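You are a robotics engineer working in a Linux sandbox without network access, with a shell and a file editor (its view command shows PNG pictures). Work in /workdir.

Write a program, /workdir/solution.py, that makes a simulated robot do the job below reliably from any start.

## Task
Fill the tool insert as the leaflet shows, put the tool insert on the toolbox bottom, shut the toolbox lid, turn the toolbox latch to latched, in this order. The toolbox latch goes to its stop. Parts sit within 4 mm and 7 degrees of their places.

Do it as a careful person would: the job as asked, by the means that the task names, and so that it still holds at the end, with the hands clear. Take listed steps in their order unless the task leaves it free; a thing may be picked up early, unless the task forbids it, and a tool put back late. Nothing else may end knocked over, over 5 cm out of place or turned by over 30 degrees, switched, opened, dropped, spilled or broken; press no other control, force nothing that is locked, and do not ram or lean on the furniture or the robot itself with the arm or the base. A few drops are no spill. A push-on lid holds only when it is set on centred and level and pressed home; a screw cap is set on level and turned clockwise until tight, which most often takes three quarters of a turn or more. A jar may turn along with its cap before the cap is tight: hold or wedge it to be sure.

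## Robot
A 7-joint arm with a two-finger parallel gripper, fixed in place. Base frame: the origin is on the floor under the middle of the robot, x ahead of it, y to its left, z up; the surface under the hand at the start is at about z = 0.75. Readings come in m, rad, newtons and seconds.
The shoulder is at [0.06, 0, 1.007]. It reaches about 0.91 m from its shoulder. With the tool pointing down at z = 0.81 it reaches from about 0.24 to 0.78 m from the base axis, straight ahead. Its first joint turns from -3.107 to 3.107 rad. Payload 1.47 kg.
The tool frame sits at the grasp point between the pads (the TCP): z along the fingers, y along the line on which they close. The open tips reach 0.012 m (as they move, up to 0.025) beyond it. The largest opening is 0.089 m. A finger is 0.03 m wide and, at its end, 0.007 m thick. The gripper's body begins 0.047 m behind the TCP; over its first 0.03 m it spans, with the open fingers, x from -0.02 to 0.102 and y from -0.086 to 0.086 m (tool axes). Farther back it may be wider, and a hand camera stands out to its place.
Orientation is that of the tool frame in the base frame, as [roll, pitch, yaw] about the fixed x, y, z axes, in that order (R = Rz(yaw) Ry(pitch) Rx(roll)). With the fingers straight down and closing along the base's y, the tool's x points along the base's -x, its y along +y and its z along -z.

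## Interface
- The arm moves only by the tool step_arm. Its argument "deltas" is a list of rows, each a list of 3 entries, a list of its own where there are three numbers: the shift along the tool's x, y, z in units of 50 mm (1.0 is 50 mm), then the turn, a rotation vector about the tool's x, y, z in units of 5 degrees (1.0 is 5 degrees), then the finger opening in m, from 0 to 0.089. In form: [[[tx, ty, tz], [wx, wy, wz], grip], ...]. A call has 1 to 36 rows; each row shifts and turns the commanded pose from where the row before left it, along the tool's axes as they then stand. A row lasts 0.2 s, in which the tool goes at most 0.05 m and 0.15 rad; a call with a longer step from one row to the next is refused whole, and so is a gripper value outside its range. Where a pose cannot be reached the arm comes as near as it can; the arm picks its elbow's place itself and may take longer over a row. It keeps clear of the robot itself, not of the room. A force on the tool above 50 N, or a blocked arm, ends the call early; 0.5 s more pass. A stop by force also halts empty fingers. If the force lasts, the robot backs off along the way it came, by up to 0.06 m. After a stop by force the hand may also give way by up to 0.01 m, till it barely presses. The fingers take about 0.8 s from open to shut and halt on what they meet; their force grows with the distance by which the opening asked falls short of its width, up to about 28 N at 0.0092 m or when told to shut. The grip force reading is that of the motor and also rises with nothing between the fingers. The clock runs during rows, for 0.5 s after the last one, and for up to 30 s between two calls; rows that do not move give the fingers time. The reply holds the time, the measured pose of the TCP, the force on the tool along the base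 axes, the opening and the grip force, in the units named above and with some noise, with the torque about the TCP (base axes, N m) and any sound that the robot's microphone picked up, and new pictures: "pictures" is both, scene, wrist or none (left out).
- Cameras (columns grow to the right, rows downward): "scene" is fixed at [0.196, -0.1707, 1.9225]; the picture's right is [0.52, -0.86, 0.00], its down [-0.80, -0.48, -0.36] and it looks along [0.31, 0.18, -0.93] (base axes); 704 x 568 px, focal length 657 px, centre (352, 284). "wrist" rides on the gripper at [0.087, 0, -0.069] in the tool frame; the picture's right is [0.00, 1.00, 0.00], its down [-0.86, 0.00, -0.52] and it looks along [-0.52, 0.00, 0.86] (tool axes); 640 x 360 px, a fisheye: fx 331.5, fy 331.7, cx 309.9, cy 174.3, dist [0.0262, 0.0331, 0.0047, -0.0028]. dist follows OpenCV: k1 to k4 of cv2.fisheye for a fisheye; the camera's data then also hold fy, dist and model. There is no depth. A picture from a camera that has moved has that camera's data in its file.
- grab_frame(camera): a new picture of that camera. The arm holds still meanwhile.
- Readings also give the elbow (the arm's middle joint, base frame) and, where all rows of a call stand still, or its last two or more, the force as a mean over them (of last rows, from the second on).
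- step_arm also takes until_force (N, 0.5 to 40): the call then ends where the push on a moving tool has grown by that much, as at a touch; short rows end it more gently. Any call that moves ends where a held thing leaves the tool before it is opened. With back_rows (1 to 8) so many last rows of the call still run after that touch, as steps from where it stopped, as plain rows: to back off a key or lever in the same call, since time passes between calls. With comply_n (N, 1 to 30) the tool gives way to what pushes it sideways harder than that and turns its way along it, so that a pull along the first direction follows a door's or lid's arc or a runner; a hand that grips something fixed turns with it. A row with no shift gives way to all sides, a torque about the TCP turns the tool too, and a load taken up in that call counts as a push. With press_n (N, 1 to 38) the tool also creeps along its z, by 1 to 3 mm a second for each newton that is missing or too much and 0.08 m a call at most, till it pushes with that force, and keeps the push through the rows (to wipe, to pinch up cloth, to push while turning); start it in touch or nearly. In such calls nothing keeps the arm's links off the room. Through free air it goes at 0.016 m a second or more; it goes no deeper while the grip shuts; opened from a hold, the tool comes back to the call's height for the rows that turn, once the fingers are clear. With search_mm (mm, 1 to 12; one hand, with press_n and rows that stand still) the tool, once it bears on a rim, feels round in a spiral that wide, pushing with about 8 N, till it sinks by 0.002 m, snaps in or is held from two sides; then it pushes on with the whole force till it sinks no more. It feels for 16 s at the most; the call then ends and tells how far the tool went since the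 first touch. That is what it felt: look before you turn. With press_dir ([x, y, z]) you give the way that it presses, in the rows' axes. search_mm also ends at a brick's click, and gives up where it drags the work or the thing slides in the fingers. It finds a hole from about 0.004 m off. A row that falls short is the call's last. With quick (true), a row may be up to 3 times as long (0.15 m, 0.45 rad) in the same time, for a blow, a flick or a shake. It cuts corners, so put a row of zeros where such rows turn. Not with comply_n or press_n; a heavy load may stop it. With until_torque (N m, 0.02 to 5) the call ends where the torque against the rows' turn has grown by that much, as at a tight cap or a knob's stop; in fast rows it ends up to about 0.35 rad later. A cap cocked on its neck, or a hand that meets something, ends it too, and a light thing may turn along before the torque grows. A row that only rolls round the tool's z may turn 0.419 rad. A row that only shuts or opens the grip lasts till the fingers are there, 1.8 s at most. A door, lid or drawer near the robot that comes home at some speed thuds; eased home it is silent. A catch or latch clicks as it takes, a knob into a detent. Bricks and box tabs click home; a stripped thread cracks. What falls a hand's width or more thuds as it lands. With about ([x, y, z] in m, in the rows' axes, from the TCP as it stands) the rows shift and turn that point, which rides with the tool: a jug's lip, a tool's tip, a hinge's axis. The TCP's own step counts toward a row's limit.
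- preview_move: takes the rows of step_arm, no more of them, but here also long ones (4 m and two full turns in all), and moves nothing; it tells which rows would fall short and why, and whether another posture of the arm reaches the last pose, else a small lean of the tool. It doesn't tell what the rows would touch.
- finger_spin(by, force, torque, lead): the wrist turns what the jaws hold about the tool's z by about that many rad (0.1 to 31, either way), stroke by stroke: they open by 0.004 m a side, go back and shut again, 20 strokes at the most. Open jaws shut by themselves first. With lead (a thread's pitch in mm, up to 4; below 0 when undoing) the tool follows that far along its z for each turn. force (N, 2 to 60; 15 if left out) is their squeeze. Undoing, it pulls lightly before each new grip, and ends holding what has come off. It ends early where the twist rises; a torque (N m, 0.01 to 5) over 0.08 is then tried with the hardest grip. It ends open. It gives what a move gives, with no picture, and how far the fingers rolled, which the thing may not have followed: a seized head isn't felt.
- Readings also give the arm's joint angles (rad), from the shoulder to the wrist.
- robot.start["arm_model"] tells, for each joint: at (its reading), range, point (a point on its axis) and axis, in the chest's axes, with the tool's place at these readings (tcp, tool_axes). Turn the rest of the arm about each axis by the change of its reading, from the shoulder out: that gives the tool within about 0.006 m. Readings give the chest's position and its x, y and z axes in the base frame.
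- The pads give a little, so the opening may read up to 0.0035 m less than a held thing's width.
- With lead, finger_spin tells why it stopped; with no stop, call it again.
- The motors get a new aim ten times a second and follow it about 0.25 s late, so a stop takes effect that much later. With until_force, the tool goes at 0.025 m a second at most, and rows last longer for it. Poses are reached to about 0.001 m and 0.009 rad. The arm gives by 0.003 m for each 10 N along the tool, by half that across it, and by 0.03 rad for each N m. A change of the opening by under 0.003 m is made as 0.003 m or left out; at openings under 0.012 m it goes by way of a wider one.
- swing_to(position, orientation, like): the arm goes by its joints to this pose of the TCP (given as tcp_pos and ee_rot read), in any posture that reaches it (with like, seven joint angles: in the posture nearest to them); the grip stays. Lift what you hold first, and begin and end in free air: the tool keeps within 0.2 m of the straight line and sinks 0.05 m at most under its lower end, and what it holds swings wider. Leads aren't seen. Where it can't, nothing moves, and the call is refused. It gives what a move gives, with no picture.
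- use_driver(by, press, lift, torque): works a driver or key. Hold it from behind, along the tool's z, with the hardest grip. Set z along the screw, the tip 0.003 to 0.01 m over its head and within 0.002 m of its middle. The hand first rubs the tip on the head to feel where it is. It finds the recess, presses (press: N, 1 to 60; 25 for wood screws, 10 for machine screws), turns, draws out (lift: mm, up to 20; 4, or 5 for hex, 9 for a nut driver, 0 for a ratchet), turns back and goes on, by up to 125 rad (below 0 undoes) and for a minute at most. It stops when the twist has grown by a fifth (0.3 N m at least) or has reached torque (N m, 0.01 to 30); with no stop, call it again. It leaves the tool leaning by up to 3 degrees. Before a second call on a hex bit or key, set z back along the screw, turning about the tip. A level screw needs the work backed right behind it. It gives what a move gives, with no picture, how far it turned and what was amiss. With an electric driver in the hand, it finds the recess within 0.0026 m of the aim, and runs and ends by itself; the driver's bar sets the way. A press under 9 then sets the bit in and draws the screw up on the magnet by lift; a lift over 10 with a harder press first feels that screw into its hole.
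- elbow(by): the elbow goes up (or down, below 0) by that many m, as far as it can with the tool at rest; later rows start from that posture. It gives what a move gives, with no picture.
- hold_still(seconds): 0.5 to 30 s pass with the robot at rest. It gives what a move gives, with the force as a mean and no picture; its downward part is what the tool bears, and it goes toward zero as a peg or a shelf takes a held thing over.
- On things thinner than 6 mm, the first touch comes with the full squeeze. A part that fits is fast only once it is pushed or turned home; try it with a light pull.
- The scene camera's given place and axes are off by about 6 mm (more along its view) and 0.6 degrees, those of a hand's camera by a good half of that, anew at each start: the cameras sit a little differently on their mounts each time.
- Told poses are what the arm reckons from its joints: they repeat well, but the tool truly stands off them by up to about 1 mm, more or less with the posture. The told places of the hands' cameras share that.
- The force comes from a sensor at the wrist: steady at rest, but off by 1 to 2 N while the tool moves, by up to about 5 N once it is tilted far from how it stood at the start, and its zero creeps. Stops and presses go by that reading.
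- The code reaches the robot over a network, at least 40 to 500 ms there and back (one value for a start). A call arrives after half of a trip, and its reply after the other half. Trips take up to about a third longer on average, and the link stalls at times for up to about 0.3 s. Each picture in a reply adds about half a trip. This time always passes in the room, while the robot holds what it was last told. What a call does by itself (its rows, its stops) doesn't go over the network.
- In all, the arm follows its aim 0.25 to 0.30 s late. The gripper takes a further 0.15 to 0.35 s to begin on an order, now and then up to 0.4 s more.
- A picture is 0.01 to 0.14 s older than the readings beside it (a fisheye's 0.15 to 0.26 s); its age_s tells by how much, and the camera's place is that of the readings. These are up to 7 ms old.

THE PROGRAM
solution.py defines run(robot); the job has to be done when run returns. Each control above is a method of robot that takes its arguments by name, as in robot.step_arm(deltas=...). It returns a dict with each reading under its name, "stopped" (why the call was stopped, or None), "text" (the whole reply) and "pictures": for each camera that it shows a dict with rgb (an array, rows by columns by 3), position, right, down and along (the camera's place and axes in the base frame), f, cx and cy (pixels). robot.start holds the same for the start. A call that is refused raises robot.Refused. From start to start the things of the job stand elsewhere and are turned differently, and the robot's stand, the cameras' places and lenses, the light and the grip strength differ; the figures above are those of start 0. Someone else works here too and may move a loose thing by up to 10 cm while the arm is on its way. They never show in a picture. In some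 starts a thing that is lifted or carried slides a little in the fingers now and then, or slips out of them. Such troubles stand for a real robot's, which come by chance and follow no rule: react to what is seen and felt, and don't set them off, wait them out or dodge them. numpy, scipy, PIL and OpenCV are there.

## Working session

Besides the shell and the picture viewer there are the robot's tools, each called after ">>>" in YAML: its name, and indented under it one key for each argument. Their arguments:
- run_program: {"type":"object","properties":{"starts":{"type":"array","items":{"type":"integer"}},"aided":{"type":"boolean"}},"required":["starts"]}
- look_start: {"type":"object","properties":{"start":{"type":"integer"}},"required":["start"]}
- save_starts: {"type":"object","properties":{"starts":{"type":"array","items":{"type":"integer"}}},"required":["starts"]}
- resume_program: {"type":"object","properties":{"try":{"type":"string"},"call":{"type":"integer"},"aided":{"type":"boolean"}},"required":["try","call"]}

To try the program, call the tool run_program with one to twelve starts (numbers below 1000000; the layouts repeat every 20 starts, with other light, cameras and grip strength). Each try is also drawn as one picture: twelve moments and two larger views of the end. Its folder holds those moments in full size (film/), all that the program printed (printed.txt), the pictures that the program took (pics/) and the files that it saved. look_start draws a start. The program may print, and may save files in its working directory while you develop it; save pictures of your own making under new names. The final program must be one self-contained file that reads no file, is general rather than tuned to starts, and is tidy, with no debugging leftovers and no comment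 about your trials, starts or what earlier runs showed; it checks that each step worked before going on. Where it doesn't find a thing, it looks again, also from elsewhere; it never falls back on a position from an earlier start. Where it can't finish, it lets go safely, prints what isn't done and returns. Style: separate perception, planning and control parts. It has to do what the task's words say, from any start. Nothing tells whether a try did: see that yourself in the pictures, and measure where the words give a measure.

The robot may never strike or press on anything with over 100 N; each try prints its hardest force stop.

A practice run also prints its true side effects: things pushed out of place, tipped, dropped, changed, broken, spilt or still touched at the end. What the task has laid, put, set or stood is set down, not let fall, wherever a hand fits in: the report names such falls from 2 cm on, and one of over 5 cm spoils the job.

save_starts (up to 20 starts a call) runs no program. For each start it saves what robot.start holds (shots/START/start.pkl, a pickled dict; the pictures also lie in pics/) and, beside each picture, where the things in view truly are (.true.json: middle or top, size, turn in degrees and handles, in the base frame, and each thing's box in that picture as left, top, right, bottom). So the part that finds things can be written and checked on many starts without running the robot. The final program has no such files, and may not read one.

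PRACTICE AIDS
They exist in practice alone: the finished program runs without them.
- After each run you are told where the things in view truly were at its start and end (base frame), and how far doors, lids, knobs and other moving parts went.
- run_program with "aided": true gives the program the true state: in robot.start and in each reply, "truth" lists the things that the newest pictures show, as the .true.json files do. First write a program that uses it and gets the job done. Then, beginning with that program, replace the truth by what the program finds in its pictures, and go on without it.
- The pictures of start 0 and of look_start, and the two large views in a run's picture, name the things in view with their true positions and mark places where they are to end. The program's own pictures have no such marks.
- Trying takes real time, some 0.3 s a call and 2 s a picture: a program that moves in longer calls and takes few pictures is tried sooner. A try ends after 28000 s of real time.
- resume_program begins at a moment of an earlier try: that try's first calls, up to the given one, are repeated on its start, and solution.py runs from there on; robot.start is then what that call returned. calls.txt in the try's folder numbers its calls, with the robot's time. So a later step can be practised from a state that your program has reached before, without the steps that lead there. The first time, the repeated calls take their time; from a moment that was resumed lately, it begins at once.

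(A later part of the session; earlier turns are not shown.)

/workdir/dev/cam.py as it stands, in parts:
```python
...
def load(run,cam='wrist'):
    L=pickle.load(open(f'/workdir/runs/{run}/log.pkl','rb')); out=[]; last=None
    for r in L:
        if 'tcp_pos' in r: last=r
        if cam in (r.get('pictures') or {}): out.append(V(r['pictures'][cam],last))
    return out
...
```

```bash
cd /workdir && python - <<'E'
import pickle,glob
for r in ('008_start9','010_start9','011_start9','007_start9','006_start9','005_start9'):
    try: L=pickle.load(open(f'runs/{r}/log.pkl','rb'))
    except Exception as e: print(r,e); continue
    seen=set()
    for e in L:
        if 'text' not in e: continue
        k=tuple(x for x in e if x not in ('truth',))
        if k not in seen:
            seen.add(k); print(r,k)
        if e.get('stopped'): print('   STOP',e['stopped'])
        if 'heard' in e: print('   heard',repr(e['heard']))
L=pickle.load(open('runs/013_start24/log.pkl','rb'))
print(L[1]['r']['text']); print(L[2]['r']['text'])
E
sed -n 1,40p runs/013_start24/p.txt | cut -c1-200; cat runs/013_start24/printed.txt | tail -20
```

```text
008_start9 ('stopped', 'text', 't', 'tcp_pos', 'ee_rot', 'wrist_force', 'moment', 'finger_gap', 'grasp_force', 'joint angles', 'elbow', 'chest position', 'chest axes', 'pictures', 'arm_model')
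008_start9 ('stopped', 'text', 't', 'tcp_pos', 'ee_rot', 'wrist_force', 'moment', 'finger_gap', 'grasp_force', 'joint angles', 'elbow', 'chest position', 'chest axes', 'pictures')
008_start9 ('stopped', 'text', 't', 'tcp_pos', 'ee_rot', 'wrist_force', 'mean force', 'moment', 'finger_gap', 'grasp_force', 'joint angles', 'elbow', "joints allow a turn about the tool's z of", 'chest position', 'chest axes', 'pictures')
008_start9 ('stopped', 'text', 't', 'tcp_pos', 'ee_rot', 'wrist_force', 'moment', 'finger_gap', 'grasp_force', 'joint angles', 'elbow', "joints allow a turn about the tool's z of", 'chest position', 'chest axes', 'pictures')
008_start9 ('stopped', 'text', 't', 'tcp_pos', 'ee_rot', 'wrist_force', 'mean force', 'moment', 'finger_gap', 'grasp_force', 'joint angles', 'elbow', "joints allow a turn about the tool's z of", 'chest position', 'chest axes', 'heard', 'pictures')
   heard 'thud'
010_start9 ('stopped', 'text', 't', 'tcp_pos', 'ee_rot', 'wrist_force', 'moment', 'finger_gap', 'grasp_force', 'joint angles', 'elbow', "joints allow a turn about the tool's z of", 'chest position', 'chest axes', 'pictures', 'arm_model')
010_start9 ('stopped', 'text', 't', 'tcp_pos', 'ee_rot', 'wrist_force', 'mean force', 'moment', 'finger_gap', 'grasp_force', 'joint angles', 'elbow', "joints allow a turn about the tool's z of", 'chest position', 'chest axes', 'pictures')
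010_start9 ('stopped', 'text', 't', 'tcp_pos', 'ee_rot', 'wrist_force', 'moment', 'finger_gap', 'grasp_force', 'joint angles', 'elbow', "joints allow a turn about the tool's z of", 'chest position', 'chest axes', 'pictures')
011_start9 ('stopped', 'text', 't', 'tcp_pos', 'ee_rot', 'wrist_force', 'mean force', 'moment', 'finger_gap', 'grasp_force', 'joint angles', 'elbow', "joints allow a turn about the tool's z of", 'chest position', 'chest axes', 'pictures', 'arm_model')
011_start9 ('stopped', 'text', 't', 'tcp_pos', 'ee_rot', 'wrist_force', 'mean force', 'moment', 'finger_gap', 'grasp_force', 'joint angles', 'elbow', "joints allow a turn about the tool's z of", 'chest position', 'chest axes', 'pictures')
011_start9 ('stopped', 'text', 't', 'tcp_pos', 'ee_rot', 'wrist_force', 'moment', 'finger_gap', 'grasp_force', 'joint angles', 'elbow', "joints allow a turn about the tool's z of", 'chest position', 'chest axes', 'pictures')
011_start9 ('stopped', 'text', 't', 'tcp_pos', 'ee_rot', 'wrist_force', 'mean force', 'moment', 'finger_gap', 'grasp_force', 'joint angles', 'elbow', "joints allow a turn about the tool's z of", 'chest position', 'chest axes', 'heard', 'pictures')
   heard 'click'
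007_start9 ('stopped', 'text', 't', 'tcp_pos', 'ee_rot', 'wrist_force', 'moment', 'finger_gap', 'grasp_force', 'joint angles', 'elbow', 'chest position', 'chest axes', 'pictures', 'arm_model')
007_start9 ('stopped', 'text', 't', 'tcp_pos', 'ee_rot', 'wrist_force', 'moment', 'finger_gap', 'grasp_force', 'joint angles', 'elbow', 'chest position', 'chest axes', 'pictures')
007_start9 ('stopped', 'text', 't', 'tcp_pos', 'ee_rot', 'wrist_force', 'mean force', 'moment', 'finger_gap', 'grasp_force', 'joint angles', 'elbow', "joints allow a turn about the tool's z of", 'chest position', 'chest axes', 'pictures')
007_start9 ('stopped', 'text', 't', 'tcp_pos', 'ee_rot', 'wrist_force', 'moment', 'finger_gap', 'grasp_force', 'joint angles', 'elbow', "joints allow a turn about the tool's z of", 'chest position', 'chest axes', 'pictures')
007_start9 ('stopped', 'text', 't', 'tcp_pos', 'ee_rot', 'wrist_force', 'mean force', 'moment', 'finger_gap', 'grasp_force', 'joint angles', 'elbow', "joints allow a turn about the tool's z of", 'chest position', 'chest axes', 'heard', 'pictures')
   heard 'thud'
   heard 'thud'
007_start9 ('stopped', 'text', 't', 'tcp_pos', 'ee_rot', 'wrist_force', 'moment', 'finger_gap', 'grasp_force', 'joint angles', 'elbow', 'out of reach, approached as far as the arm can', "joints allow a turn about the tool's z of", 'chest position', 'chest axes', 'pictures')
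006_start9 ('stopped', 'text', 't', 'tcp_pos', 'ee_rot', 'wrist_force', 'moment', 'finger_gap', 'grasp_force', 'joint angles', 'elbow', 'chest position', 'chest axes', 'pictures', 'arm_model')
006_start9 ('stopped', 'text', 't', 'tcp_pos', 'ee_rot', 'wrist_force', 'moment', 'finger_gap', 'grasp_force', 'joint angles', 'elbow', 'chest position', 'chest axes', 'pictures')
006_start9 ('stopped', 'text', 't', 'tcp_pos', 'ee_rot', 'wrist_force', 'mean force', 'moment', 'finger_gap', 'grasp_force', 'joint angles', 'elbow', "joints allow a turn about the tool's z of", 'chest position', 'chest axes', 'pictures')
006_start9 ('stopped', 'text', 't', 'tcp_pos', 'ee_rot', 'wrist_force', 'moment', 'finger_gap', 'grasp_force', 'joint angles', 'elbow', "joints allow a turn about the tool's z of", 'chest position', 'chest axes', 'pictures')
006_start9 ('stopped', 'text', 'taken', 'pictures')
005_start9 ('stopped', 'text', 't', 'tcp_pos', 'ee_rot', 'wrist_force', 'moment', 'finger_gap', 'grasp_force', 'joint angles', 'elbow', 'chest position', 'chest axes', 'pictures', 'arm_model')
005_start9 ('stopped', 'text', 't', 'tcp_pos', 'ee_rot', 'wrist_force', 'mean force', 'moment', 'finger_gap', 'grasp_force', 'joint angles', 'elbow', "joints allow a turn about the tool's z of", 'chest position', 'chest axes', 'pictures')
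005_start9 ('stopped', 'text', 't', 'tcp_pos', 'ee_rot', 'wrist_force', 'moment', 'finger_gap', 'grasp_force', 'joint angles', 'elbow', "joints allow a turn about the tool's z of", 'chest position', 'chest axes', 'pictures')
005_start9 ('stopped', 'text', 't', 'tcp_pos', 'ee_rot', 'wrist_force', 'moment', 'finger_gap', 'grasp_force', 'joint angles', 'elbow', 'out of reach, approached as far as the arm can', "joints allow a turn about the tool's z of", 'chest position', 'chest axes', 'pictures')
005_start9 ('stopped', 'text', 'taken', 'pictures')
t: 3.1
tcp_pos: [0.5123, 0.2616, 1.1162]
ee_rot: [-3.138, -0.539, 0.524]
wrist_force: [-0.5, -0.2, 0.0]
moment: [0.02, -0.07, -0.01]
finger_gap: 0.0887
grasp_force: 0.0
joint angles: [0.497, -0.246, 0.023, 2.082, 0.014, 0.766, -0.01]
elbow: [0.0421, -0.009, 1.304]
chest position: [0.0, 0.0001, 1.0069]
chest axes: [[1.0, 0.0001, 0.0], [-0.0001, 1.0, 0.0], [0.0, 0.0, 1.0]]
t: 4.7
tcp_pos: [0.5125, 0.2614, 1.1162]
ee_rot: [-3.14, -0.538, 0.524]
wrist_force: [-0.1, -0.2, 0.0]
mean force: [-0.2, -0.09, 0.17]
moment: [0.02, -0.02, 0.0]
finger_gap: 0.0887
grasp_force: 0.1
joint angles: [0.496, -0.244, 0.024, 2.08, 0.012, 0.768, -0.009]
elbow: [0.042, -0.0081, 1.304]
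joints allow a turn about the tool's z of: [3.142, -3.142]
chest position: [0.0, 0.0001, 1.0069]
chest axes: [[1.0, 0.0, 0.0], [0.0, 1.0, 0.0], [0.0, 0.0, 1.0]]
   #0 start 0  t 0.0 [123.6, -366.3, 1147.3] F [0.0, 0.0, 0.0] g 88.7 0.1 q [-1.39, -0.32, -0.01, 1.85, -0.0, 1.61, 1.74] PIC  
   #1 swing 0  t 3.1 [512.3, 261.6, 1116.2] F [-0.5, -0.2, 0.0] g 88.7 0.0 q [0.5, -0.25, 0.02, 2.08, 0.01, 0.77, -0.01]   
   #2 step_ 3  t 4.7 [512.5, 261.4, 1116.2] F [-0.2, -0.09, 0.17] g 88.7 0.1 q [0.5, -0.24, 0.02, 2.08, 0.01, 0.77, -0.01] PIC  
   #3 swing 0  t 7.5 [580.6, -44.6, 1115.7] F [-0.3, 0.1, 0.4] g 88.7 0.1 q [-0.08, -0.24, -0.0, 2.08, -0.0, 0.77, 0.0]   
   #4 step_ 3  t 9.9 [580.6, -45.7, 1116.1] F [-0.34, 0.06, 0.2] g 88.7 0.0 q [-0.08, -0.24, -0.0, 2.08, 0.0, 0.77, -0.0] PIC  
   #5 swing 0  t 12.1 [458.9, -336.1, 1115.8] F [-0.6, 0.3, -0.1] g 88.7 0.1 q [-0.67, -0.25, -0.02, 2.09, -0.01, 0.76, 0.0]   
   #6 step_ 3  t 13.7 [459.8, -335.5, 1115.8] F [-0.48, 0.16, -0.04] g 88.7 0.0 q [-0.67, -0.25, -0.02, 2.09, -0.01, 0.76, 0.01] PIC  
   #7 swing 0  t 15.7 [237.7, -491.1, 1115.6] F [-0.2, 0.6, -0.1] g 88.7 0.0 q [-1.23, -0.25, 0.01, 2.09, 0.01, 0.76, -0.01]   
   #8 step_ 3  t 17.3 [238.6, -491.1, 1116.5] F [-0.34, 0.47, 0.11] g 88.7 0.0 q [-1.23, -0.25, 0.01, 2.08, 0.0, 0.76, -0.01] PIC  
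   #9 swing 0  t 20.7 [454.7, -376.4, 847.5] F [-0.2, 0.6, 0.0] g 88.7 0.1 q [-0.64, 0.39, -0.04, 1.9, -0.33, 0.87, 1.79]   
   #10 step_ 3  t 22.2 [454.4, -376.0, 847.3] F [-0.37, 0.29, 0.18] g 88.7 0.0 q [-0.64, 0.39, -0.04, 1.9, -0.33, 0.87, 1.79] PIC  
   #11 swing 0  t 25.8 [435.8, -377.7, 846.7] F [-0.3, 0.1, 0.0] g 88.7 0.0 q [-0.78, 0.23, -0.01, 2.22, 0.07, 0.43, -0.17]   
   #12 step_ 3  t 27.3 [435.9, -378.4, 846.7] F [-0.45, 0.08, -0.03] g 88.7 0.0 q [-0.78, 0.23, -0.01, 2.22, 0.07, 0.43, -0.17] PIC  
   #13 swing 0  t 28.8 [436.4, -378.1, 869.6] F [-0.3, 0.1, 0.1] g 88.7 0.0 q [-0.78, 0.18, -0.02, 2.2, 0.06, 0.49, -0.16]   
   #14 swing 0  t 33.3 [456.1, -395.5, 870.3] F [-0.2, -0.1, 0.0] g 88.7 0.0 q [-0.38, 0.68, -0.55, 1.43, 0.29, 1.39, 2.86]   
   #15 swing 0  t 34.5 [456.8, -395.0, 846.6] F [-0.6, 0.1, 0.3] g 88.7 0.1 q [-0.38, 0.71, -0.54, 1.46, 0.3, 1.34, 2.85]   
   #16 step_ 3  t 36.1 [456.9, -394.9, 846.5] F [-0.38, -0.11, 0.28] g 88.7 0.0 q [-0.38, 0.7, -0.54, 1.46, 0.3, 1.34, 2.85] PIC  
   #17 swing 0  t 37.8 [457.2, -393.9, 870.7] F [-0.4, 0.1, 0.4] g 88.7 0.0 q [-0.38, 0.68, -0.55, 1.44, 0.29, 1.39, 2.86]   
   #18 swing 0  t 44.3 [438.1, -396.8, 869.3] F [-0.4, -0.3, 0.1] g 88.7 0.0 q [-0.93, 0.4, 0.03, 1.8, 0.29, 1.01, -1.95]   
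   #19 swing 0  t 45.5 [437.8, -397.3, 847.0] F [-0.4, -0.5, 0.5] g 88.7 0.1 q [-0.93, 0.44, 0.03, 1.82, 0.3, 0.96, -1.96]   
   #20 step_ 3  t 47.1 [437.6, -397.3, 847.1] F [-0.37, -0.27, 0.41] g 88.7 0.1 q [-0.93, 0.44, 0.03, 1.82, 0.29, 0.96, -1.96] PIC  
   #21 swing 0  t 50.0 [242.6, -439.9, 826.6] F [-0.7, -0.1, 0.3] g 88.7 0.0 q [-1.23, 0.18, -0.08, 2.35, 0.99, 0.61, -1.96]   
   #22 step_ 3  t 52.3 [242.4, -440.0, 826.6] F [-0.58, -0.13, 0.2] g 88.7 0.1 q [-1.23, 0.18, -0.08, 2.35, 0.99, 0.61, -1.96] PIC  
   #23 swing 0  t 53.8 [242.7, -439.5, 840.0] F [-0.6, -0.1, 0.2] g 88.7 0.1 q [-1.23, 0.14, -0.09, 2.35, 0.95, 0.63, -1.92]   
   #24 swing 0  t 59.9 [317.8, -454.0, 839.8] F [0.0, 0.4, -0.4] g 88.7 0.1 q [-0.85, 0.63, -0.07, 1.54, -0.32, 1.4, 2.53]   
   #25 swing 0  t 61.1 [317.5, -453.3, 826.1] F [0.0, 0.4, 0.3] g 88.7 0.0 q [-0.85, 0.65, -0.07, 1.55, -0.32, 1.36, 2.54]   
   #26 step_ 3  t 62.7 [317.7, -453.5, 826.3] F [0.06, 0.54, 0.0] g 88.7 0.0 q [-0.85, 0.65, -0.07, 1.55, -0.31, 1.36, 2.53] PIC  
   #27 swing 0  t 68.1 [281.0, -446.6, 836.1] F [-0.3, 0.4, 0.1] g 88.7 0.0 q [-1.15, 0.27, 0.04, 2.1, -0.02, 0.77, -0.92]   
   #28 step_ 3  t 69.7 [281.3, -446.6, 836.4] F [-0.3, -0.06, 0.24] g 88.7 0.1 q [-1.15, 0.27, 0.04, 2.1, -0.02, 0.77, -0.92] PIC  
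   #29 swing 0  t 72.8 [279.7, -448.3, 836.4] F [-0.3, -0.3, 0.0] g 88.7 0.1 q [-1.08, 0.27, -0.04, 2.1, 0.02, 0.77, 0.62]   
   #30 step_ 3  t 74.3 [279.7, -448.3, 836.4] F [-0.15, -0.36, 0.04] g 88.7 0.1 q [-1.08, 0.27, -0.04, 2.1, 0.01, 0.77, 0.62] PIC  
   #31 swing 0  t 79.2 [280.1, -446.0, 836.3] F [-0.1, -0.1, 0.6] g 88.7 0.0 q [-1.12, 0.26, 0.01, 2.11, -0.0, 0.76, -2.51]   
   #32 step_ 3  t 80.8 [280.1, -445.9, 836.3] F [-0.15, 0.06, 0.51] g 88.7 0.0 q [-1.12, 0.26, 0.01, 2.11, -0.0, 0.76, -2.51] PIC  
   #33 swing 0  t 88.1 [320.2, -580.5, 831.7] F [-0.2, 0.0, -0.1] g 88.7 0.0 q [-1.1, 0.7, -0.06, 1.43, 0.05, 1.01, 2.68]   
   #34 step_ 3  t 89.7 [320.0, -580.5, 831.7] F [-0.37, 0.16, -0.1] g 88.7 0.1 q [-1.1, 0.7, -0.06, 1.43, 0.05, 1.01, 2.68] PIC  
   #35 swing 0  t 95.6 [291.5, -555.5, 820.8] F [-0.5, 0.0, 0.0] g 88.7 0.1 q [-1.18, 0.44, 0.02, 2.05, 0.97, 0.27, -1.35]   
   #36 step_ 3  t 97.2 [291.6, -555.5, 821.0] F [-0.37, 0.14, 0.31] g 88.7 0.1 q [-1.18, 0.44, 0.02, 2.05, 0.97, 0.27, -1.35] PIC  
   #37 swing 0  t 103.1 [320.0, -580.9, 831.6] F [-0.3, -0.5, 0.0] g 88.7 0.1 q [-1.1, 0.7, -0.07, 1.43, 0.05, 1.0, 2.68]   
   #38 step_ 3  t 104.6 [320.2, -580.8, 831.6] F [-0.34, -0.29, 0.22] g 88.7 0.0 q [-1.1, 0.7, -0.07, 1.44, 0.05, 1.0, 2.68] PIC  
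   #39 swing 0  t 111.2 [322.5, -579.8, 831.3] F [-0.4, 0.0, -0.3] g 88.7 0.0 q [-1.16, 0.7, 0.02, 1.44, -0.02, 1.0, -1.99]   
```

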